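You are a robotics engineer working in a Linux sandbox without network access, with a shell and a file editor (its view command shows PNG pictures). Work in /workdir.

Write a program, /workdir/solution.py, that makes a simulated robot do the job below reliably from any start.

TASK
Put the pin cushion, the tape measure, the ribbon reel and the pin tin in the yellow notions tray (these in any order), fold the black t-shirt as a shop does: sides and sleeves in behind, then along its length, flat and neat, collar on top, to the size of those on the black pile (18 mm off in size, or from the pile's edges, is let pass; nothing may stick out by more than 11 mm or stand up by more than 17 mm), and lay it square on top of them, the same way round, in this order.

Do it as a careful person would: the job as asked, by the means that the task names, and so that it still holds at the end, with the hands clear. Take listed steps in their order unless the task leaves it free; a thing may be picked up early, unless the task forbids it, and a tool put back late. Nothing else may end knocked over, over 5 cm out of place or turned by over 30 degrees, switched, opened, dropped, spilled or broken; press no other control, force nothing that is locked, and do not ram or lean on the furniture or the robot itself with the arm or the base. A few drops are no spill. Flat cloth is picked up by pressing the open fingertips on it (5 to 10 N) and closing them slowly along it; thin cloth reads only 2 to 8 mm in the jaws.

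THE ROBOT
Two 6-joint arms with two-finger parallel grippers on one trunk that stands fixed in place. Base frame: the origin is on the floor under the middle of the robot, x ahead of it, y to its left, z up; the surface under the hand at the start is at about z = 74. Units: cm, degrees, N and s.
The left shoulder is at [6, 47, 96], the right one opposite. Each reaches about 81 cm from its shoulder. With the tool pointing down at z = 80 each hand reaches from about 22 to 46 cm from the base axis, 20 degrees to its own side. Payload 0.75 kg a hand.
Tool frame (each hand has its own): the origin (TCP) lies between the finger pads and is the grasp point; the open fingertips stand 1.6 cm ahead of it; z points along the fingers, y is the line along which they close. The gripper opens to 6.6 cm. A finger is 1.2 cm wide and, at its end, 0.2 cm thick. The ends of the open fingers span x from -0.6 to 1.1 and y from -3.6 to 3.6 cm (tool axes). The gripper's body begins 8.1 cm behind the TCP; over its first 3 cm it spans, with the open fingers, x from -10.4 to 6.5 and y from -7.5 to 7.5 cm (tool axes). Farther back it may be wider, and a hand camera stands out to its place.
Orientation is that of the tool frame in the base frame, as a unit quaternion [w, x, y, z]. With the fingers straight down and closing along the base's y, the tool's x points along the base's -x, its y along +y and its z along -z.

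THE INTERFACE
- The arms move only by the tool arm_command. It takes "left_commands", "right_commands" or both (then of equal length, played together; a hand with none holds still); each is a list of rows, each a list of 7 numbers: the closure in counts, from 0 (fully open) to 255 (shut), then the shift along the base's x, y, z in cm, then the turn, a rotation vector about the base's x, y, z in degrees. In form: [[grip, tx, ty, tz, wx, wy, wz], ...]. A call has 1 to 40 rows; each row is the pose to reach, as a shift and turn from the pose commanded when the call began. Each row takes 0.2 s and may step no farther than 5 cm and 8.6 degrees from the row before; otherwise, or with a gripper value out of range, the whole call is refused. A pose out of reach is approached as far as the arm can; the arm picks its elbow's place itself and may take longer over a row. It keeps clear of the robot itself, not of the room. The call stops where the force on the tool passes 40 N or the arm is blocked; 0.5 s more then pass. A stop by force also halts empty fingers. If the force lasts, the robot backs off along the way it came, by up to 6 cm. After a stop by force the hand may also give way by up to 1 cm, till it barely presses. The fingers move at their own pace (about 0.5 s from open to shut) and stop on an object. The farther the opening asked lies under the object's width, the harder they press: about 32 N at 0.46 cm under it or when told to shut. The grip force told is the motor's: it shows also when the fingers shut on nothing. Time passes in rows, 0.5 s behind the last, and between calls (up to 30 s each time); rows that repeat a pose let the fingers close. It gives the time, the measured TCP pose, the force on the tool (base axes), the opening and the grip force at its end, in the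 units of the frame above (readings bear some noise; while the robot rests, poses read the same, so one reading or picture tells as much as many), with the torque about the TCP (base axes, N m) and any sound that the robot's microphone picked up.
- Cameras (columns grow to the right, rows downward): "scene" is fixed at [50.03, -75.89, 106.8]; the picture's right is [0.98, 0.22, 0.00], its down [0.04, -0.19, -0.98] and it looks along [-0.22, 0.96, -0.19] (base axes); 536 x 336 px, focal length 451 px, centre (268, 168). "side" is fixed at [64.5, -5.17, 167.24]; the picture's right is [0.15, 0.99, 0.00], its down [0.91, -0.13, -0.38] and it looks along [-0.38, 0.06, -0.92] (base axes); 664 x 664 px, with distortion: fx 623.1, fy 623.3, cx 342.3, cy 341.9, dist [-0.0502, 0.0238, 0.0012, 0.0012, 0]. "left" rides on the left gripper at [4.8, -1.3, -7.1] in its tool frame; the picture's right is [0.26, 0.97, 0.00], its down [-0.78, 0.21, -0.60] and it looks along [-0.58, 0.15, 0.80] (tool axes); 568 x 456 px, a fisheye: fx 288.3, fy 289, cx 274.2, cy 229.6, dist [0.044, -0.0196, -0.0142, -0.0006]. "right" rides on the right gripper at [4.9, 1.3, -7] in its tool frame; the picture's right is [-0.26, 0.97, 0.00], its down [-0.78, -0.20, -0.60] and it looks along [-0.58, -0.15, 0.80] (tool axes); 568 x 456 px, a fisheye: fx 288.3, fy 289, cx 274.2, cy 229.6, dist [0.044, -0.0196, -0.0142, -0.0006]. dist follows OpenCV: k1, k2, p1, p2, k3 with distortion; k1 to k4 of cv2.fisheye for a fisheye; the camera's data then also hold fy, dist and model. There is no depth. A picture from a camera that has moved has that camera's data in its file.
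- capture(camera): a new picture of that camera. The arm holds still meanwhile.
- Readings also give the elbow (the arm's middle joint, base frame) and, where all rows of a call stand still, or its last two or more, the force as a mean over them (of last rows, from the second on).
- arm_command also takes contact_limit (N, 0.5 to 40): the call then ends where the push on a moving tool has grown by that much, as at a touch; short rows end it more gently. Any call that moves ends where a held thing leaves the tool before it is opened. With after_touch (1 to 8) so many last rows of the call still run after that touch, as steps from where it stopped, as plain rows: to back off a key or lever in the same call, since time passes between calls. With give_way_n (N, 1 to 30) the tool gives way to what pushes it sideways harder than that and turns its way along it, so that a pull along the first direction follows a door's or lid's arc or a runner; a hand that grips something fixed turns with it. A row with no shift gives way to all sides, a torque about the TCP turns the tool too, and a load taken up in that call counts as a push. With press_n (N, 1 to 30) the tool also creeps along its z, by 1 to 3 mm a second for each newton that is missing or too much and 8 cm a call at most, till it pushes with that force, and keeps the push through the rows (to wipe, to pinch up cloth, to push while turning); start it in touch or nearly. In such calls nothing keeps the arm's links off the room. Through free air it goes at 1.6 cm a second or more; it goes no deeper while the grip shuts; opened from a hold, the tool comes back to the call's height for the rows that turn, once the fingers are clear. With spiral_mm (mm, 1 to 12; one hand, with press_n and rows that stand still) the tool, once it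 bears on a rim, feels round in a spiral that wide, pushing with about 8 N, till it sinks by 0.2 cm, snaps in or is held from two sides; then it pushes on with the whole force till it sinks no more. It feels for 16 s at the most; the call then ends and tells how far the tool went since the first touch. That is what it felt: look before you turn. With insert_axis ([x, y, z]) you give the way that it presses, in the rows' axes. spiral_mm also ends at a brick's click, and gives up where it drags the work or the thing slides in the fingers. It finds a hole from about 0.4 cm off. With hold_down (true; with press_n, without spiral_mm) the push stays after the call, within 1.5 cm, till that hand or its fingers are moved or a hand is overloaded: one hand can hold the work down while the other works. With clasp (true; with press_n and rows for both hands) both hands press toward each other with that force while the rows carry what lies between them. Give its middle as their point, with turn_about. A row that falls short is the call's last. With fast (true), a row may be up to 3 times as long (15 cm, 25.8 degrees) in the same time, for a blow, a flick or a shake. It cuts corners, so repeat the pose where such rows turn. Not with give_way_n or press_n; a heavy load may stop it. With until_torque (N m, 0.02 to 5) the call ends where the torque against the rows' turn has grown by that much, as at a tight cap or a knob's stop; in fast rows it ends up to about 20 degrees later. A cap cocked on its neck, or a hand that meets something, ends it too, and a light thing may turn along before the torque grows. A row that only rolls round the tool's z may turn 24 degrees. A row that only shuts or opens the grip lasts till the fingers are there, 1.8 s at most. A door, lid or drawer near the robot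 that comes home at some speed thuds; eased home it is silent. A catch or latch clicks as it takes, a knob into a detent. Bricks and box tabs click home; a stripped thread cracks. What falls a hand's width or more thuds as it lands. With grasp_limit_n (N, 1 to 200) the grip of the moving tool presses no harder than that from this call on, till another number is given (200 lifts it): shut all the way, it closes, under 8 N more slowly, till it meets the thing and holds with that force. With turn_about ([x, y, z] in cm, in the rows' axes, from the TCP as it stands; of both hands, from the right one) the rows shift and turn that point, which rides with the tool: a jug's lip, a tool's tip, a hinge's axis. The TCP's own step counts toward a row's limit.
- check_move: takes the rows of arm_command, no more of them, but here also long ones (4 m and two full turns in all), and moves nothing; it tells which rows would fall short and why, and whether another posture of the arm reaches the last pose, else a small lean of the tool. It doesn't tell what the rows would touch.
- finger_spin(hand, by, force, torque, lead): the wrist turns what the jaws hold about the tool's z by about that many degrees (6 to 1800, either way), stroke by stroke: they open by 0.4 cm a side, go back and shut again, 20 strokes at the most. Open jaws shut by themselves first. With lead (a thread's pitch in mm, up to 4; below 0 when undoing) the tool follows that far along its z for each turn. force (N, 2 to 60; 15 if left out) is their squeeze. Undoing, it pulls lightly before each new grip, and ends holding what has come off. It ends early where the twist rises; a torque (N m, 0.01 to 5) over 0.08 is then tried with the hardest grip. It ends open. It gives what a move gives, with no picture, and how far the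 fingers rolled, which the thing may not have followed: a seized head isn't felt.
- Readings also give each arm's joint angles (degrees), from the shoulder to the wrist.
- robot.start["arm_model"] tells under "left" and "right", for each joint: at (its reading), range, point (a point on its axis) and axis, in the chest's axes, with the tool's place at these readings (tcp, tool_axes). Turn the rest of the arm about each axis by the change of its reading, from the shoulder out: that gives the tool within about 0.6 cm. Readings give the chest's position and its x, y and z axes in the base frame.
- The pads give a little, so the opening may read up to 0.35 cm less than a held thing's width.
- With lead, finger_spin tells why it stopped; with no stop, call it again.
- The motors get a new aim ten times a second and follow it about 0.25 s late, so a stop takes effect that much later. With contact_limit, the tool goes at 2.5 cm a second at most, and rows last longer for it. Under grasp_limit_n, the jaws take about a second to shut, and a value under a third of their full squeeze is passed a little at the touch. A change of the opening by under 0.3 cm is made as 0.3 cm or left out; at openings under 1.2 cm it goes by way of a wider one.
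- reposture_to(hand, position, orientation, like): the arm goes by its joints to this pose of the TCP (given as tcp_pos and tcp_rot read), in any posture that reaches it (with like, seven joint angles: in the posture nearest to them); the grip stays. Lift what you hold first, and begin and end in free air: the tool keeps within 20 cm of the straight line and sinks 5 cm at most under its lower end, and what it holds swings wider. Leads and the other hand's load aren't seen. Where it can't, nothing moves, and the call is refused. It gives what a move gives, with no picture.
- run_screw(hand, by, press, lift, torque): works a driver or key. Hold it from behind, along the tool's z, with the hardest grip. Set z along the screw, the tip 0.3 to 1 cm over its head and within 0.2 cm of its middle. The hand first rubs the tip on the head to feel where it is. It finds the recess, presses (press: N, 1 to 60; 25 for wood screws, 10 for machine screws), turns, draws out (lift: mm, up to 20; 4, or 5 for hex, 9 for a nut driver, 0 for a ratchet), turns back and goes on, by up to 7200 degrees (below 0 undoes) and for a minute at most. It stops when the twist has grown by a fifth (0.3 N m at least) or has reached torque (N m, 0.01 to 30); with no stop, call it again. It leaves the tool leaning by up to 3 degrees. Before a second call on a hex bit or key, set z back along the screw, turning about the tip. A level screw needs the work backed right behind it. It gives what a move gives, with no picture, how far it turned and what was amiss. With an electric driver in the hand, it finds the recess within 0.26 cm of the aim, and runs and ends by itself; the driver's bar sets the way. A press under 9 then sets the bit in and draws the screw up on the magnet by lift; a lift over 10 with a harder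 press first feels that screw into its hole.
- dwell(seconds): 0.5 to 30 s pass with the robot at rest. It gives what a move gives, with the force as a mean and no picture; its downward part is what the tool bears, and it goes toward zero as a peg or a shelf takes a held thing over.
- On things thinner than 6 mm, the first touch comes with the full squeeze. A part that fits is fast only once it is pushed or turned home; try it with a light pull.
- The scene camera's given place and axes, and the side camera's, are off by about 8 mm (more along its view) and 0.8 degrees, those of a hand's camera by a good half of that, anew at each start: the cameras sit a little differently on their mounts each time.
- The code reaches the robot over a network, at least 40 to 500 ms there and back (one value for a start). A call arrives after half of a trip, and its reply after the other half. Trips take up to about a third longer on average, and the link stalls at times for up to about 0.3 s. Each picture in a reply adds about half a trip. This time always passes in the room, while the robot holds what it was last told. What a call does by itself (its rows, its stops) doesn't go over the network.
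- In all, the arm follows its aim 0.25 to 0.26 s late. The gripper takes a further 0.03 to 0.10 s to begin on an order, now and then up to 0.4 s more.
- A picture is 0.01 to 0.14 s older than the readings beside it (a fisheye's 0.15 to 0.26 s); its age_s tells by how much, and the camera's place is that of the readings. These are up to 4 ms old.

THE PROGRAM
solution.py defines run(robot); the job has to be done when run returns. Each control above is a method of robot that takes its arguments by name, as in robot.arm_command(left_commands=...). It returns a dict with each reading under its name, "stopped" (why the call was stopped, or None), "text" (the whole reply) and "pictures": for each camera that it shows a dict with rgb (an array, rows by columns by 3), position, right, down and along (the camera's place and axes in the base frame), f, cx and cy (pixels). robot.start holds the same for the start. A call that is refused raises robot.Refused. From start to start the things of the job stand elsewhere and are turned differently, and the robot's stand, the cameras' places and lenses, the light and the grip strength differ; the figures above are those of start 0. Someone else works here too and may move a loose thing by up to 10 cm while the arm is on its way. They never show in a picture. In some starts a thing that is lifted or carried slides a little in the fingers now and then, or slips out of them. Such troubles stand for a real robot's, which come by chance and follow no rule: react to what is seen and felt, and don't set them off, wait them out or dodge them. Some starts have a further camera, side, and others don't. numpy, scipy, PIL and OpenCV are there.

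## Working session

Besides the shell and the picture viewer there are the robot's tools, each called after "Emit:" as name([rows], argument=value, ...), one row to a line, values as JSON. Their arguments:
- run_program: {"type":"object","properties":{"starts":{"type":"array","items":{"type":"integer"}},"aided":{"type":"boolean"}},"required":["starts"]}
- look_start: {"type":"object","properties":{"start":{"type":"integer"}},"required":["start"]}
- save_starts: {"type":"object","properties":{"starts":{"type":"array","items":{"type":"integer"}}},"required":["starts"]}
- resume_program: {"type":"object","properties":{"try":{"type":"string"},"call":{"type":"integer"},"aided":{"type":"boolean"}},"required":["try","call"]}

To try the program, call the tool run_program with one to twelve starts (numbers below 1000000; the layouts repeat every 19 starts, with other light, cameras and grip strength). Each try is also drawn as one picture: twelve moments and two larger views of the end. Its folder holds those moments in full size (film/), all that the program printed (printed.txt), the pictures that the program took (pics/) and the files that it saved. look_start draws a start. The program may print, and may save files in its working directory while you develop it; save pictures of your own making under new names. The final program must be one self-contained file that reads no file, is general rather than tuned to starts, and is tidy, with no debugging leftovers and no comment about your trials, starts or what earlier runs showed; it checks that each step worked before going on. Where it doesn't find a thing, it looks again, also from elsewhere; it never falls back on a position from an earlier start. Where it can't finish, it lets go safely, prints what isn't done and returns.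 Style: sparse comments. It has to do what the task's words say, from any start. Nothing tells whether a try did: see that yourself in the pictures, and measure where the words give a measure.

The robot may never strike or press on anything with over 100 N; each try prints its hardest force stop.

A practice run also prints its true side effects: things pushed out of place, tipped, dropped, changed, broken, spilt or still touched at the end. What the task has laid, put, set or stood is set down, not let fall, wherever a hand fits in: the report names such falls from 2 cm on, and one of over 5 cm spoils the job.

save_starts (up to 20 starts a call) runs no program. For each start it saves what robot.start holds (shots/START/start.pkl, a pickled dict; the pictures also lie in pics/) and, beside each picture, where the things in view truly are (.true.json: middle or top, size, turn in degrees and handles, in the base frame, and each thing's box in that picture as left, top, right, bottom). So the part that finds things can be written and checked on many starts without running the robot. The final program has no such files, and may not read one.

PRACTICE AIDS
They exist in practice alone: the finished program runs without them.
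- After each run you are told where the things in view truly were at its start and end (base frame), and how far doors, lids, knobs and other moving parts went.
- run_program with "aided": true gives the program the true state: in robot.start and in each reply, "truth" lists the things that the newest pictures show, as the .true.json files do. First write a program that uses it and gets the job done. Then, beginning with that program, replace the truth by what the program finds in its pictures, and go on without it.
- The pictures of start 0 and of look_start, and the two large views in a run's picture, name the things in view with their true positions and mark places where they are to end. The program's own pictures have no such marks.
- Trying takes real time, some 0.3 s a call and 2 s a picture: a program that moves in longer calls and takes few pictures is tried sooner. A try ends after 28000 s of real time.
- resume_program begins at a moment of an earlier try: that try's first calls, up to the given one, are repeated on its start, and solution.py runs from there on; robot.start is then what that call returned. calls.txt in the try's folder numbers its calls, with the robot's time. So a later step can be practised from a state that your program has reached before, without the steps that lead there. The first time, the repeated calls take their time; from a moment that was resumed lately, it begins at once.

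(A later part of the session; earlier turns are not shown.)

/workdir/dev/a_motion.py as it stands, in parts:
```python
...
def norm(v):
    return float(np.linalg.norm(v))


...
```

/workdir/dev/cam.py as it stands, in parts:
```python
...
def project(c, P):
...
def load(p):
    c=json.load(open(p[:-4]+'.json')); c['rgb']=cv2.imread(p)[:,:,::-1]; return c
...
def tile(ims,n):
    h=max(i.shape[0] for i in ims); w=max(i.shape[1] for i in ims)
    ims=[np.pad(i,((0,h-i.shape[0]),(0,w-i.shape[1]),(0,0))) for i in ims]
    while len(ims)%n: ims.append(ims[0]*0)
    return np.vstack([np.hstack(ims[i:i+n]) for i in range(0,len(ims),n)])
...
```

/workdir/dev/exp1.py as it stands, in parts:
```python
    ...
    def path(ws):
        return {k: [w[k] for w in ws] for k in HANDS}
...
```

```bash
cd /workdir; ls; ls dev runs; cat dev/a_motion.py
```

```text
dev
pics
runs
shots
solution.py
start0
tmp
dev:
a_motion.py
base0.py
cam.py
dbg.py
exp1.py
exp2.py

runs:
003_start9
004_start0
005_start0
005_start10
005_start2
006_start1003
006_start1004
006_start101
006_start123456
006_start13
006_start15
006_start16
006_start2
006_start21
006_start6
006_start9
006_start999998
007_start0
007_start12
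007_start3
007_start8
import numpy as np
import cv2
from scipy.spatial.transform import Rotation as Rot

HANDS = ("left", "right")
SHOULDER = {"left": np.array([6.0, 47.0, 96.0]), "right": np.array([6.0, -47.0, 96.0])}
UPPER_ARM, FOREARM, HAND, TIP, JAWS = 30.58, 30.0, 20.0, 1.6, 6.6
TABLE = 74.0
UP = np.array([0.0, 0.0, 1.0])
DOWN = Rot.from_matrix(np.diag([-1.0, 1.0, -1.0]))


def unit(v):
    v = np.asarray(v, float)
    return v / (np.linalg.norm(v) + 1e-12)


def norm(v):
    return float(np.linalg.norm(v))


def heading(v):
    return float(np.degrees(np.arctan2(v[1], v[0])))


def along(angle):
    return np.array([np.cos(np.radians(angle)), np.sin(np.radians(angle))])


def wrap(angle, period=360.0):
    return (angle + period / 2) % period - period / 2


def at(xy, z):
    return np.array([xy[0], xy[1], z], float)


def other(hand):
    return HANDS[1 - HANDS.index(hand)]


def tool(yaw=0.0, tilt=0.0, toward=None):
    """Fingers down, turned by yaw, then swung by tilt so that they point toward a heading."""
    c, s = along(yaw if toward is None else toward)
    swing = Rot.from_rotvec(np.radians(tilt) * np.array([s, -c, 0.0]))
    return swing * Rot.from_euler("z", yaw, degrees=True) * DOWN


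def radial(hand, p):
    return heading(np.asarray(p)[:2] - SHOULDER[hand][:2])


def joints(hand, tip, rot):
    """Joint angles for a fingertip pose and the spare reach in cm (negative: out of reach)."""
    axes = rot.as_matrix()
    z = axes[:, 2]
    w = tip - (HAND + TIP) * z - SHOULDER[hand]
    r, d = np.hypot(w[0], w[1]), norm(w)
    lowest = np.radians(81.0)
    elbow = UPPER_ARM * np.array([np.sin(lowest), np.cos(lowest)])
    if np.arctan2(r, w[2]) > lowest:
        spare = FOREARM - norm([max(r - elbow[0], 0.0), w[2] - elbow[1]])
    else:
        spare = UPPER_ARM + FOREARM - d
    cos = np.clip((UPPER_ARM ** 2 + d * d - FOREARM ** 2) / (2 * UPPER_ARM * d), -1, 1)
    upper = np.arctan2(r, w[2]) - np.arccos(cos)
    out = np.array([w[0], w[1], 0.0]) / r
    fore = unit(w - UPPER_ARM * (np.sin(upper) * out + np.cos(upper) * UP))
    side = np.cross(UP, out)
    pitch_axis = unit(np.cross(fore, z))
    twist = np.degrees(np.arctan2(z @ side, z @ np.cross(side, fore)))
    pitch = np.degrees(np.arccos(np.clip(fore @ z, -1, 1)))
    roll = np.degrees(np.arctan2(np.cross(pitch_axis, axes[:, 1]) @ z, pitch_axis @ axes[:, 1]))
    return min(spare, d - 14.0), twist, pitch, roll


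def reachable(hand, tip, rot, margin=1.0):
    spare, twist, pitch, roll = joints(hand, tip, rot)
    return spare >= margin and 12 < pitch < 122 and abs(twist) < 130 and abs(roll) < 168


def leaning(hand, tip, rot, margin=1.2):
    """The orientation rot, swung toward or away from the shoulder no more than the reach demands."""
    c, s = along(radial(hand, tip))
    best, least = rot, np.inf
    for tilt in sorted(np.arange(-60.0, 100.0, 1.5), key=abs):
        swung = Rot.from_rotvec(np.radians(tilt) * np.array([s, -c, 0.0])) * rot
        spare, twist, pitch, _ = joints(hand, tip, swung)
        lack = max(margin - spare, 0) + 0.3 * (max(18 - pitch, 0) + max(pitch - 120, 0) + max(abs(twist) - 100, 0))
        if lack == 0:
            return swung
        if lack < least:
            best, least = swung, lack
    return best


def counts(width):
    return float(np.clip(255 * (1 - width / JAWS), 0, 255))


def between(start, goal, step, turn):
    """Evenly spaced rows from start (left out) to goal, within the given shift and turn."""
    n, turns = 1, {}
    for h, (p, r, _) in goal.items():
        turns[h] = (r * start[h][1].inv()).as_rotvec()
        shift = norm(p - start[h][0]) + TIP * norm(turns[h])
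        n = max(n, int(np.ceil(shift / step)), int(np.ceil(np.degrees(norm(turns[h])) / turn)))
    return [{h: (p + s * (goal[h][0] - p), Rot.from_rotvec(s * turns[h]) * r, g + s * (goal[h][2] - g))
             for h, (p, r, g) in start.items()} for s in np.arange(1, n) / n] + [goal]


class Arms:
    """Moves the fingertips of both hands through waypoints and keeps track of what is commanded."""

    def __init__(self, robot):
        self.robot = robot
        self.reply = robot.start
        self.aim = {h: (self.tip(h), self.rot(h)) for h in HANDS}
        self.grip = {h: 255.0 if self.width(h) < 1.5 else counts(self.width(h)) for h in HANDS}

    def rot(self, hand):
        w, x, y, z = self.reply[hand + "_tcp_rot"]
        return Rot.from_quat([x, y, z, w])

    def tip(self, hand):
        return np.array(self.reply[hand + "_tcp_pos"], float) + self.rot(hand).apply([0, 0, TIP])

    def width(self, hand):
        return float(self.reply[hand + "_gripper_width"])

    def force(self, hand):
        return np.array(self.reply[hand + "_force"], float)

    def move(self, paths, step=4.5, turn=8.0, **options):
        """paths: per hand, a list of waypoints (tip, rot, grip); None keeps the value before."""
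        hands = list(paths)
        rows = [{h: (*self.aim[h], self.grip[h]) for h in hands}]
        for i in range(max(len(p) for p in paths.values())):
            goal = {}
            for h in hands:
                point = paths[h][i] if i < len(paths[h]) else (None, None, None)
                p, r, g = (b if a is None else a for a, b in zip(point, rows[-1][h]))
                goal[h] = (np.asarray(p, float), r if point[0] is None and point[1] is None else leaning(h, p, r), g)
            for row in between(rows[-1], goal, step, turn):
                if row is not goal:
                    row = {h: (p, leaning(h, p, r, 0.6), g) for h, (p, r, g) in row.items()}
                rows += between(rows[-1], row, 4.9, 8.5)
        for first in range(1, len(rows), 40):
            if not self._play({h: [row[h] for row in rows[first:first + 40]] for h in hands}, options):
                return False
        return True

    def _play(self, rows, options):
        commands = {}
        for h, poses in rows.items():
            p0, r0 = self.aim[h]
            tcp0 = p0 - r0.apply([0, 0, TIP])
            commands[h + "_commands"] = [
                [float(g), *map(float, p - r.apply([0, 0, TIP]) - tcp0), *map(float, (r * r0.inv()).as_rotvec(degrees=True))]
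                for p, r, g in poses]
        self.reply = self.robot.arm_command(**commands, **options)
        done = not self.reply["stopped"]
        for h, poses in rows.items():
            p, r, self.grip[h] = poses[-1]
            lost = norm(self.tip(h) - p) > 3.0 or (self.rot(h) * r.inv()).magnitude() > np.radians(8)
            done &= not lost
            if "press_n" in options:
                z = r.apply([0, 0, 1.0])
                p = p + z * ((self.tip(h) - p) @ z)
            self.aim[h] = (self.tip(h), self.rot(h)) if lost or self.reply["stopped"] else (p, r)
        return done

    def go(self, hand, tip=None, rot=None, grip=None, **options):
        return self.move({hand: [(tip, rot, grip)]}, **options)

    def picture(self, camera):
        self.seen = self.robot.capture(camera=camera)
        return self.seen["pictures"][camera]
```

```bash
cd /workdir; cat dev/dbg.py dev/exp1.py dev/exp2.py dev/cam.py; for d in runs/007*; do echo $d; grep -c . $d/log.txt; grep NOTOK $d/log.txt | head -5; done
```

```text
import time as _time
_T0 = _time.time()
def log(*a):
    with open("log.txt", "a") as f:
        print("[%4.0f]" % (_time.time() - _T0), *[np.round(x, 2).tolist() if isinstance(x, (np.ndarray, float)) else x for x in a], file=f)
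_play0 = Arms._play
def _play1(self, rows, options):
    want = {h: r[-1] for h, r in rows.items()}
    ok = _play0(self, rows, options)
    self.calls = getattr(self, "calls", 0) + 1
    for h, (p, r, g) in want.items():
        log("#%d t=%.1f" % (self.calls, self.reply["time_s"]), h, len(rows[h]), "cmd", p, "err", self.tip(h) - p, "rot %.1f" % np.degrees((self.rot(h) * r.inv()).magnitude()), "F", self.reply[h + "_force"], "w", self.width(h), options or "", self.reply["stopped"] or "", "" if ok else "NOTOK")
    if not ok:
        log(self.reply["text"].replace("\n", " | ")[:200], "...", self.reply["text"].replace("\n", " | ")[-400:])
    return ok
Arms._play = _play1
_pic0 = Arms.picture
def _pic1(self, camera):
    p = _pic0(self, camera)
    self.calls = getattr(self, "calls", 0) + 1
    t = [x for x in self.seen.get("truth", []) if x["name"] == "black t-shirt"]
    self.shirt = t[0] if t else None
    log("#%d pic" % self.calls, camera, t and {k: t[0].get(k) for k in ("own_corners", "neck", "lies_open", "top_z")} or "")
    return p
Arms.picture = _pic1
def truth(reply):
    return {t["name"]: t for t in reply["truth"]}


def run(robot):
    a = Arms(robot)
    T = truth(robot.start)
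    mode = int(round(abs(robot.start["pictures"]["side"]["position"][0]) * 100)) % 2
    log("mode", mode)
    s = T["black t-shirt"]
    c = np.array(s["centre"]); p = np.array(s["own_corners"][3])
    u = unit((p - c)[:2])
    h = "right" if norm(p[:2] - SHOULDER["right"][:2]) < norm(p[:2] - SHOULDER["left"][:2]) else "left"
    o = other(h); sg = 1 if h == "left" else -1
    yaw = radial(h, p)
    R = tool(yaw, 25)
    a.move({h: [(at(p, 86), R, 0)], o: [(at([33, -sg * 30], 105), tool(0), 0)]})
    a.go(h, at(p, 75.0), step=3)
    a.picture(h)
    a.move({h: [(at(p, 73.2), None, 0), (None, None, None)]}, step=1)
    a.go(h, grip=255)
    H = np.array([40, -6, 140.0])
    az = radial(o, H)
    Ro = tool(az, 70)
    a.move({h: [(at(p, 85), None, None), (H, leaning(h, H, tool(yaw, 50)), None)], o: [(None, None, None), (at(H[:2] - 22 * along(az), 97), Ro, 0)]})
    a.picture(o); a.picture("side")
    q = np.array(a.shirt["own_corners"][2 - mode])
    drop = a.tip(h)[2] - q[2]
    Ro = tool(az, 65)
    g = q + [0, 0, 0.3] + at(2.0 * along(az), 0)
    a.move({o: [(g - at(8 * along(az), 0), Ro, 0), (g, None, None)]}, step=3)
    a.picture(o)
    a.go(o, grip=255)
    span = drop - 2.5
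    log("span", span)
    yc = -10
    def both(x, z, tilt, sp=span):
        out = {}
        for k in HANDS:
            P = np.array([x, yc + (sp / 2 if k == "left" else -sp / 2), z])
            out[k] = (P, leaning(k, P, tool(-60 if k == "left" else 45, tilt)), None)
        return out
    def path(ws):
        return {k: [w[k] for w in ws] for k in HANDS}
    a.move(path([both(42, 120, 50, span - 6), both(45, 122, 50)]))
    a.picture("side"); a.picture("scene")
    ws = [both(62, 118, 50)] + [both(62 - 31 * t, 118 - 42.5 * t ** 1.0, 50 - 20 * t) for t in np.linspace(0.1, 1, 10)]
    a.move(path(ws))
    a.move({k: [(None, None, 60)] for k in HANDS})
    a.move({k: [(a.aim[k][0] + [-2, 5 * (1 if k == "left" else -1), 8], None, None), (np.array([25, 35 if k == "left" else -50, 110.0]), tool(0, 0), 0)] for k in HANDS})
    a.picture("side"); a.picture("right")


import pickle
def run(robot):
    a = Arms(robot)
    data = []
    T = truth(robot.start)
    def snap(c):
        p = a.picture(c)
        data.append((c, {k: v for k, v in a.reply.items() if k not in ("pictures",)}, {k: v for k, v in p.items() if k != "rgb"}, a.seen["truth"]))
    a.move({"right": [([28, -45, 110], tool(0), None)]})
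    for p, yaw, tilt in [((40, 15, 100), 0, -10), ((42, 12, 92), -45, 0), ((35, 20, 90), -90, 0), ((30, 12, 88), -20, 10), ((40, 25, 88), -60, 15),
                         ((45, 15, 115), -40, 0), ((32, 5, 118), 0, 0), ((42, 10, 105), 40, -10), ((45, 10, 95), -130, -10), ((30, 15, 84), -10, 20), ((40, 15, 100), 0, -10)]:
        a.go("left", np.array(p, float), tool(yaw, tilt))
        snap("left")
    a.move({"left": [([28, 45, 110], tool(0), None)]})
    for p, yaw, tilt in [((35, 0, 100), 45, 0), ((30, -2, 90), 60, 10), ((35, -5, 118), 30, 0), ((30, 0, 88), 20, 10), ((40, -5, 95), 90, 10), ((30, 5, 95), 0, 0),
                         ((28, -10, 100), 60, 10), ((35, 0, 100), 45, 0)]:
        a.go("right", np.array(p, float), tool(yaw, tilt))
        snap("right")
    a.move({"right": [([28, -45, 110], tool(0), None)]})
    snap("side")
    pickle.dump((robot.start["arm_model"], data), open("data.pkl", "wb"))
import numpy as np, cv2, json, pickle, glob
def project(c, P):
    P=np.asarray(P,float)-np.asarray(c['position'])
    x=P@np.asarray(c['right']); y=P@np.asarray(c['down']); z=P@np.asarray(c['along'])
    fx=c['f']; fy=c.get('fy',fx); m=c.get('model')
    if m=='fisheye':
        r=np.hypot(x,y)+1e-9; t=np.arctan2(r,z); k=c['dist']; t2=t*t
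        d=t*(1+t2*(k[0]+t2*(k[1]+t2*(k[2]+t2*k[3]))))
        d=np.where(t>1.25,9,d)
        u,v=d*x/r,d*y/r
    else:
        z=np.maximum(z,1e-3); u,v=x/z,y/z
        if m:
            k=c['dist']; r2=np.minimum(u*u+v*v,2); s=1+r2*(k[0]+r2*(k[1]+r2*k[4]))
            u,v=u*s+2*k[2]*u*v+k[3]*(r2+2*u*u), v*s+k[2]*(r2+2*v*v)+2*k[3]*u*v
    return np.stack([fx*u+c['cx'],fy*v+c['cy']],-1)
def ortho(c,z=74,x0=15,x1=95,y0=-100,y1=60,res=0.2,grid=True):
    xs=np.arange(x1,x0,-res); ys=np.arange(y1,y0,-res)
    X,Y=np.meshgrid(xs,ys,indexing='ij')
    uv=project(c,np.stack([X,Y,X*0+z],-1)).astype(np.float32)
    im=cv2.remap(np.ascontiguousarray(c['rgb'][:,:,::-1]),uv[...,0]-.5,uv[...,1]-.5,cv2.INTER_CUBIC)
    if grid:
        for x in range(int(np.ceil(x0/10))*10,int(x1)+1,10):
            for y in range(int(np.ceil(y0/10))*10,int(y1)+1,10):
                cv2.drawMarker(im,(int((y1-y)/res),int((x1-x)/res)),(0,0,255),cv2.MARKER_CROSS,5)
            cv2.putText(im,str(x),(0,int((x1-x)/res)),0,.4,(0,0,255))
        for y in range(int(np.ceil(y0/10))*10,int(y1)+1,10): cv2.putText(im,str(y),(int((y1-y)/res)-8,10),0,.4,(0,0,255))
    return im
def load(p):
    c=json.load(open(p[:-4]+'.json')); c['rgb']=cv2.imread(p)[:,:,::-1]; return c
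def start(s): return pickle.load(open(f'/workdir/shots/{s}/start.pkl','rb'))
def tile(ims,n):
    h=max(i.shape[0] for i in ims); w=max(i.shape[1] for i in ims)
    ims=[np.pad(i,((0,h-i.shape[0]),(0,w-i.shape[1]),(0,0))) for i in ims]
    while len(ims)%n: ims.append(ims[0]*0)
    return np.vstack([np.hstack(ims[i:i+n]) for i in range(0,len(ims),n)])
def gam(im,g=.55,s=1):
    im=(255*(im/255.)**g).astype(np.uint8)
    return im if s==1 else cv2.resize(im,None,fx=s,fy=s,interpolation=cv2.INTER_CUBIC if s>1 else cv2.INTER_AREA)
runs/007_start0
42
runs/007_start12
42
runs/007_start3
42
runs/007_start8
42
```

View /workdir/start0/pics/000_side.png

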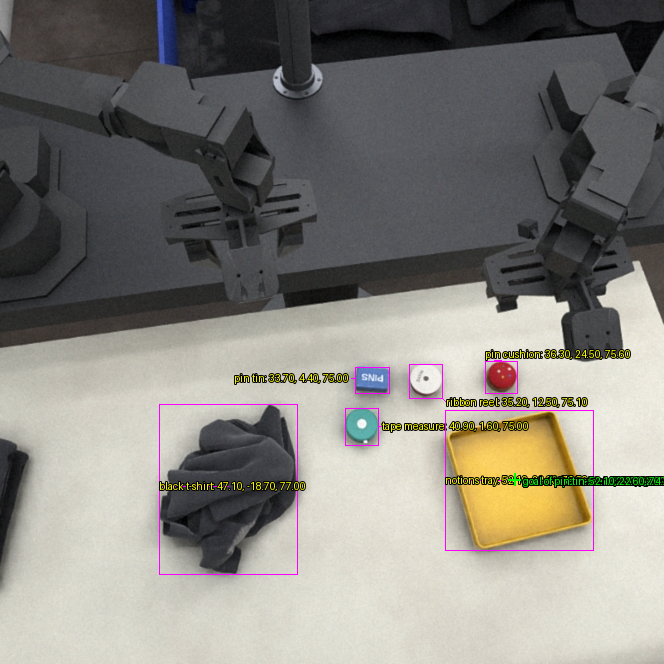

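View /workdir/runs/006_start2/film.png

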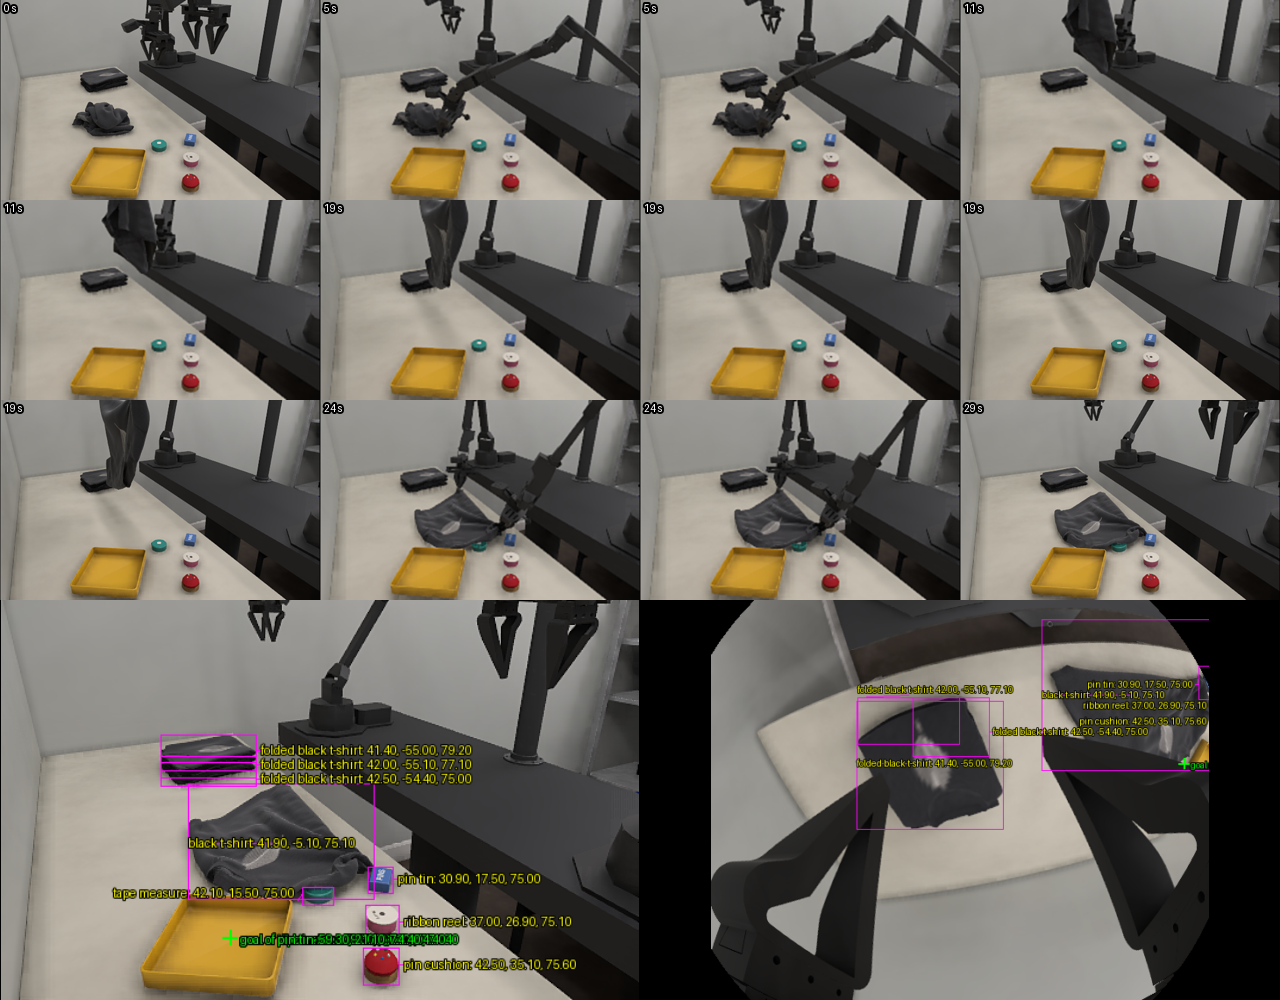

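```bash
cd /workdir; python -c "
import pickle
m,d=pickle.load(open('runs/007_start0/data.pkl','rb'))
print(m['left'])
c,r,p,t=d[0]
print(p)
for x in t: print(x)
print(r['text'])
"; ls runs/007_start0/pics
```

```text
{'at': [40.47, 6.99, 0.0, 89.5, -0.03, 84.36, 40.27], 'range': [[-175.0, 175.0], [-104.0, 70.0], [0.0, 0.0], [2.0, 178.0], [-175.0, 175.0], [-105.0, 126.0], [-175.0, 175.0]], 'point': [[6.0, 47.0, -4.81], [6.0, 47.0, 0.0], [6.0, 47.0, 0.0], [13.27, 40.79, 29.05], [28.39, 27.89, 26.79], [35.95, 21.45, 25.66], [35.83, 21.55, 15.19]], 'axis': [[0.0, 0.0, -1.0], [0.6491, 0.7607, 0.0], [0.0, 0.0, 0.0], [0.6491, 0.7607, 0.0], [-0.7558, 0.645, 0.113], [0.6492, 0.7607, 0.0006], [0.0108, -0.01, 0.9999]], 'slides': [False, False, False, False, False, False, False], 'tcp': [35.74, 21.64, 5.69], 'tool_axes': [[-0.9999, 0.0028, 0.01], [0.0029, 0.9999, 0.01], [-0.01, 0.01, -0.9999]]}
{'position': array([ 36.72,  13.73, 109.17]), 'right': array([-0.249 ,  0.9676,  0.0436]), 'down': array([0.8658, 0.2021, 0.4578]), 'along': array([ 0.4341,  0.1517, -0.888 ]), 'f': 288.3, 'cx': 274.2, 'cy': 229.6, 'fy': 289.0, 'dist': array([ 0.044 , -0.0196, -0.0142, -0.0006]), 'model': 'fisheye', 'age_s': 0.208}
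{'name': 'pin cushion', 'centre': [36.3, 24.5, 75.6], 'size': [4.6, 4.6, 3.2], 'yaw': -104.0, 'tilt': 0, 'foot_top_z': [74.0, 77.2]}
{'name': 'yellow notions tray', 'top': [52.1, 22.6, 74.4], 'size': [16.0, 16.0], 'yaw': 93.0}
{'name': 'tape measure', 'centre': [40.9, 1.6, 75.0], 'size': [5.4, 5.0, 2.0], 'yaw': 3.0, 'tilt': 0, 'foot_top_z': [74.0, 76.0]}
{'name': 'ribbon reel', 'centre': [35.2, 12.5, 75.1], 'size': [4.8, 4.8, 2.2], 'yaw': 147.0, 'tilt': 0, 'foot_top_z': [74.0, 76.2]}
{'name': 'pin tin', 'centre': [33.7, 4.4, 75.0], 'size': [5.0, 3.5, 2.0], 'yaw': -103.0, 'tilt': 0, 'foot_top_z': [74.0, 76.0]}
{'name': 'black t-shirt', 'centre': [47.1, -18.7, 77.0], 'corners': [[35.6, -12.0, 75.5], [48.9, -29.2, 75.3], [58.9, -19.2, 74.6], [44.4, -9.0, 74.9]], 'top_z': 82.8, 'own_corners': [[39.0, -18.8, 74.2], [46.7, -21.8, 74.4], [48.2, -27.3, 74.1], [39.4, -11.6, 74.1]], 'lies_open': 0.18, 'neck': [57.3, -18.5, 74.9]}
{'name': 'notions tray', 'centre': [52.1, 22.6, 75.5], 'size': [17.0, 17.0, 3.0], 'yaw': -87.0, 'tilt': 0, 'foot_top_z': [74.0, 77.0]}
{'name': 'folded black t-shirt', 'centre': [44.8, -60.3, 79.2], 'size': [21.5, 24.4, 2.1], 'yaw': -105.0, 'tilt': 0, 'foot_top_z': [78.1, 80.2]}
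{'name': 'folded black t-shirt', 'centre': [44.8, -61.7, 77.1], 'size': [21.5, 24.4, 2.1], 'yaw': -104.0, 'tilt': 0, 'foot_top_z': [75.9, 78.3]}
{'name': 'folded black t-shirt', 'centre': [45.5, -61.0, 75.0], 'size': [21.5, 24.4, 2.1], 'yaw': -107.0, 'tilt': 0, 'foot_top_z': [73.8, 76.2]}
time_s: 3.8
left_tcp_pos: [40.25, 15.09, 101.46]
left_tcp_rot: [-0.083, 0.002, 0.997, 0.001]
left_force: [-3.8, 2.4, -1.7]
left_ft_torque: [-0.02, -0.08, 0.01]
left_gripper_width: 6.61
left_grip_force: 0.1
left_joint angles: [40.4, 27.9, 0.0, 59.3, 6.2, 100.0, 40.8]
left_elbow: [20.72, 34.49, 119.7]
right_tcp_pos: [27.98, -44.92, 111.93]
right_tcp_rot: [-0.001, 0.001, 1.0, 0.006]
right_force: [2.4, 0.2, 0.9]
right_ft_torque: [-0.01, -0.1, 0.0]
right_gripper_width: 6.61
right_grip_force: 0.1
right_joint angles: [4.8, -24.9, 0.0, 103.0, 0.7, 102.0, 5.1]
right_elbow: [-1.21, -47.61, 125.7]
left joints allow a turn about the tool's z of: [210.0, -130.0]
chest position: [-0.02, 0.01, 96.0]
chest axes: [[1.0, 0.0, 0.0], [0.0, 1.0, 0.0], [0.0, 0.0, 1.0]]
000_left.json
000_left.png
000_right.json
000_right.png
000_scene.json
000_scene.png
000_side.json
000_side.png
003_left.json
003_left.png
006_left.json
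006_left.png
008_left.json
008_left.png
011_left.json
011_left.png
013_left.json
013_left.png
016_left.json
016_left.png
018_left.json
018_left.png
021_left.json
021_left.png
024_left.json
024_left.png
026_left.json
026_left.png
029_left.json
029_left.png
033_right.json
033_right.png
035_right.json
035_right.png
037_right.json
037_right.png
040_right.json
040_right.png
043_right.json
043_right.png
045_right.json
045_right.png
048_right.json
048_right.png
050_right.json
050_right.png
053_side.json
053_side.png
```

```bash
cd /workdir; python -c "
import pickle,sys
sys.path.insert(0,'dev')
from cam import *
m,d=pickle.load(open('runs/007_start0/data.pkl','rb'))
print([any('box' in x for x in t) for c,r,p,t in d])
import glob
fs=sorted(glob.glob('runs/007_start0/pics/0*.png'))
fs=[f for f in fs if '/000' not in f]
ims=[]
for f,(c,r,p,t) in zip(fs,d):
    im=cv2.imread(f)
    for x in t:
        if 'foot_top_z' in x and 'shirt' not in x['name'] and 'tray' not in x['name']:
            uv=project(p,np.array(x['centre'][:2]+[x['foot_top_z'][1]]))
            cv2.drawMarker(im,tuple(int(v) for v in uv),(0,255,0),cv2.MARKER_CROSS,7)
    ims.append(cv2.resize(im[::-1,::-1],None,fx=.66,fy=.66,interpolation=cv2.INTER_AREA))
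cv2.imwrite('tmp/a.png',tile(ims[:19],5))
"
```

```text
[False, False, False, False, False, False, False, False, False, False, False, False, False, False, False, False, False, False, False, False]
```

View /workdir/tmp/a.png

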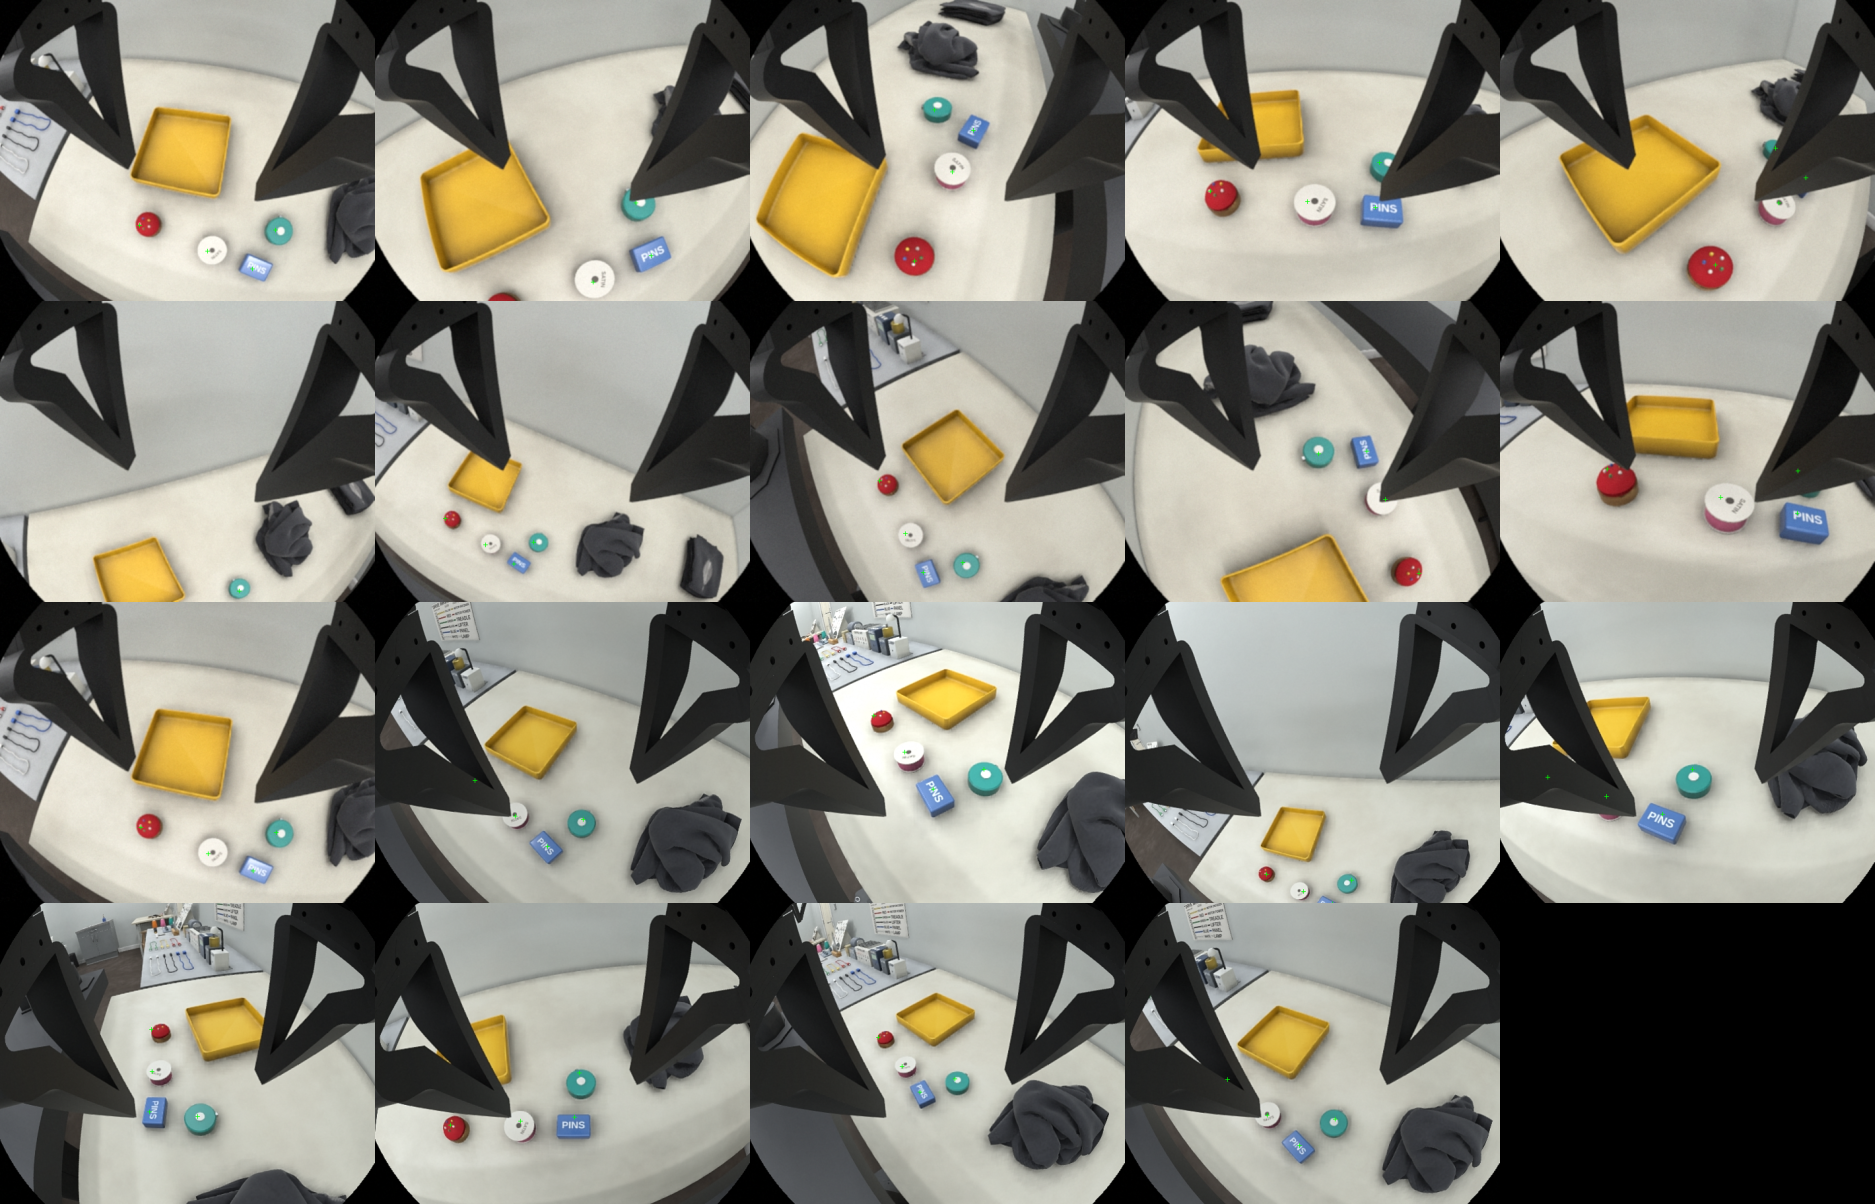

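```bash
cd /workdir; cat > dev/cal.py <<'E'
import pickle,sys,glob
sys.path.insert(0,'dev')
from cam import *
from scipy.optimize import least_squares
from scipy.spatial.transform import Rotation as Rot
def model(x):
    c=np.array(x['centre']); s=x['size']; z0,z1=x['foot_top_z']; a=np.radians(x['yaw'])
    if x['name'] in('pin tin','notions tray'):
        r=.3 if x['name']=='pin tin' else 1.2
        t=np.radians(np.arange(0,360,15)+7.5)
        q=np.stack([np.sign(np.cos(t))*(s[0]/2-r)+r*np.cos(t),np.sign(np.sin(t))*(s[1]/2-r)+r*np.sin(t)],1)
    else:
        t=np.radians(np.arange(0,360,15)); r=min(s[:2])/2; q=r*np.stack([np.cos(t),np.sin(t)],1)
        if x['name']=='tape measure': q[:,0]-=0.2
    q=q@np.array([[np.cos(a),np.sin(a)],[-np.sin(a),np.cos(a)]])+c[:2]
    return np.vstack([np.c_[q,np.full(len(q),z)] for z in (z0,z1)])
def masks(rgb):
    f=cv2.GaussianBlur(rgb.astype(np.float32),(0,0),.7); R,G,B=f[...,0],f[...,1],f[...,2]; m=f.max(2)+10
    return {'notions tray':(R-B)/m>.4,'pin tin':((B-R)/m>.22)&((B-G)/m>.1),'tape measure':((G-R)/m>.25)&((G-B)/m>-.1)}, f.max(2)<62
def moved(p,e,pivot):
    r=Rot.from_rotvec(e[:3],degrees=True); q=dict(p)
    for k in('right','down','along'): q[k]=r.apply(p[k])
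    q['position']=pivot+r.apply(p['position']-pivot)+e[3:]
    return q
def sd(hull,pts):
    a=hull; b=np.roll(hull,-1,0); n=(b-a)[:,::-1]*[1,-1]; n/=np.linalg.norm(n,axis=1)[:,None]+1e-9
    if ((hull.mean(0)-a)*n).sum(1).mean()>0: n=-n
    return ((pts[:,None]-a)*n).sum(2).max(1)
def rays(c,uv):
    x=(uv[:,0]-c['cx'])/c['f']; y=(uv[:,1]-c['cy'])/c['fy']; d=np.hypot(x,y); t=d.copy(); k=c['dist']
    for _ in range(12): t2=t*t; t=d/(1+t2*(k[0]+t2*(k[1]+t2*(k[2]+t2*k[3]))))
    return np.stack([x/d*np.sin(t),y/d*np.sin(t),np.cos(t)],1)
def obs(im,p,t):
    M,dark=masks(im); dark=cv2.dilate(dark.astype(np.uint8),np.ones((7,7)))>0
    out=[]
    for x in t:
        if x['name'] in M and 'centre' in x:
            P=model(x); u=project(p,P.mean(0))
            cs,_=cv2.findContours(M[x['name']].astype(np.uint8),cv2.RETR_EXTERNAL,cv2.CHAIN_APPROX_NONE)
            cs=[c[:,0] for c in cs if cv2.contourArea(c)>150 and np.linalg.norm(c[:,0].mean(0)-u)<(80 if 'tray' in x['name'] else 35)]
            if not cs: continue
            c=max(cs,key=len); c=c[~dark[c[:,1],c[:,0]]&(c[:,1]>2)&(c[:,1]<453)&(c[:,0]>2)&(c[:,0]<565)]
            if len(c)>20: out.append((P,rays(p,c[::max(1,len(c)//40)]+.5)))
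    return out
def resid(q,O):
    r=[]; A=np.stack([q['right'],q['down'],q['along']])
    for P,R in O:
        Q=(P-q['position'])@A.T; m=R.mean(0); m/=np.linalg.norm(m); e1=np.cross(m,[0,1,0]); e1/=np.linalg.norm(e1); B=np.stack([e1,np.cross(m,e1),m])
        Q=Q@B.T; S=R@B.T; Q=288*Q[:,:2]/Q[:,2:]; S=288*S[:,:2]/S[:,2:]
        h=Q[cv2.convexHull(Q.astype(np.float32),returnPoints=False)[:,0]]
        r.append(sd(h,S)+.3)
    return np.concatenate(r)
def rot(r,h): w,x,y,z=r[h+'_tcp_rot']; return Rot.from_quat([x,y,z,w])
def loadrun(s):
    m,d=pickle.load(open(f'runs/007_start{s}/data.pkl','rb'))
    fs=[f for f in sorted(glob.glob(f'runs/007_start{s}/pics/0*.png')) if '/000' not in f]
    return m,[(c,r,p,obs(cv2.imread(f)[:,:,::-1],p,t)) for f,(c,r,p,t) in zip(fs,d) if c!='side']
if __name__=='__main__':
  for s in (0,3):
    m,D=loadrun(s); print('start',s)
    for c,r,p,O in D:
        if len(O)<3: continue
        tcp=np.array(r[c+'_tcp_pos'])
        f=least_squares(lambda e:np.r_[resid(moved(p,e,tcp),O),e[:3]/4,e[3:]/.5],np.zeros(6),loss='soft_l1')
        print(c[0],np.round(rot(r,c).inv().apply(f.x[:3]),1),np.round(f.x[3:],1),'rms %.1f'%np.median(np.abs(f.fun)),np.round(r[c+'_joint angles']).astype(int)[[0,1,3,4,5,6]])
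E
python dev/cal.py
```

```text
start 0
l [-0.5  1.7 -1.4] [0.2 0.5 0.2] rms 0.6 [ 40  28  59   6 100  41]
l [ 0.6  0.9 -1.5] [ 0.   0.6 -0. ] rms 1.1 [44 31 68  1 81 -1]
l [-0.5 -1.3 -1.2] [-0.4  0.9 -0.8] rms 1.1 [ 43  14 101   1  67 -48]
l [ 2.2 -1.4 -1.1] [-0.1  1.7 -0.7] rms 1.0 [ 59  14 105  -7  54  42]
l [-2.   0.4 -1.5] [ 0.3  0.2 -0.1] rms 0.7 [ 42  36  35  10 106  84]
l [ 0.1 -0.8 -1.7] [-0.2  0.9 -0.1] rms 0.8 [ 47  45  42  -9  98 -84]
l [-0.7  1.9 -1.4] [0.3 0.5 0.2] rms 0.7 [ 40  28  60   6 100  41]
r [-0.2  1.8 -3. ] [0.9 0.1 0.8] rms 0.8 [58 41 36  1 99 13]
r [-1.   2.1 -3.4] [0.5 0.1 1.3] rms 1.1 [62 27 81  1 63  2]
r [ 1.3  1.4 -2.5] [0.7 0.2 1.1] rms 1.2 [66 32 75 -7 66 48]
r [-2.4  0.9 -3.4] [ 0.6 -0.   0.7] rms 1.0 [ 48  33  60   8  80 -43]
r [ 2.3  0.4 -2.1] [0.9 0.3 0.8] rms 0.6 [65 46 38  0 93 65]
r [-0.2  1.9 -3. ] [0.9 0.1 0.8] rms 0.7 [58 41 36  1 99 13]
start 3
l [ 2.3  0.6 -1.4] [ 0.3 -0.7 -0.5] rms 0.8 [ 40  28  59   6 101  41]
l [ 3.2 -2.8 -2.5] [ 0.1 -0.5 -0.6] rms 1.1 [44 31 68  1 81 -1]
l [ -2.9 -11.5  -2.5] [-1.3  1.  -2.6] rms 1.1 [ 42  14 100   1  68 -48]
l [ 5.4  0.6 -2.9] [0.2 0.3 0.3] rms 1.1 [ 59  13 105  -7  54  42]
l [ 1.  -4.5 -3.7] [ 0.4 -0.2 -0.8] rms 1.1 [ 28   8 114  12  47 -39]
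l [ 1.5  2.  -1. ] [ 0.1 -0.4 -0.5] rms 0.6 [ 42  36  34  10 108  85]
l [-1.3 -2.7 -1.8] [-0.8 -0.8 -0.7] rms 0.7 [ 47  44  43  -9  97 -83]
l [ 4.5  1.4 -3.6] [ 0.1  0.5 -0.1] rms 1.0 [ 61  12 119 -25  39  69]
l [ 2.3  0.4 -1.5] [ 0.3 -0.8 -0.5] rms 0.9 [ 40  28  59   6 100  41]
r [ 1.6  2.8 -0.6] [ 0.6 -0.5  1.2] rms 1.4 [58 41 37  1 98 13]
r [-2.5  1.  -1.8] [ 1.1 -2.1  0.9] rms 1.5 [62 28 81  0 63  2]
r [ 2.6  2.6 -1.7] [ 0.3 -0.8  1.8] rms 1.1 [66 31 76 -7 65 48]
r [-0.7 -7.  -0.8] [ 0.6 -4.  -2. ] rms 1.4 [ 48  33  60   8  80 -42]
r [ 3.3  0.9 -0.5] [ 0.4 -0.2  1. ] rms 0.8 [65 46 37  0 93 65]
r [ 1.6  2.7 -0.8] [ 0.6 -0.5  1.1] rms 1.5 [58 41 36  1 99 13]
```

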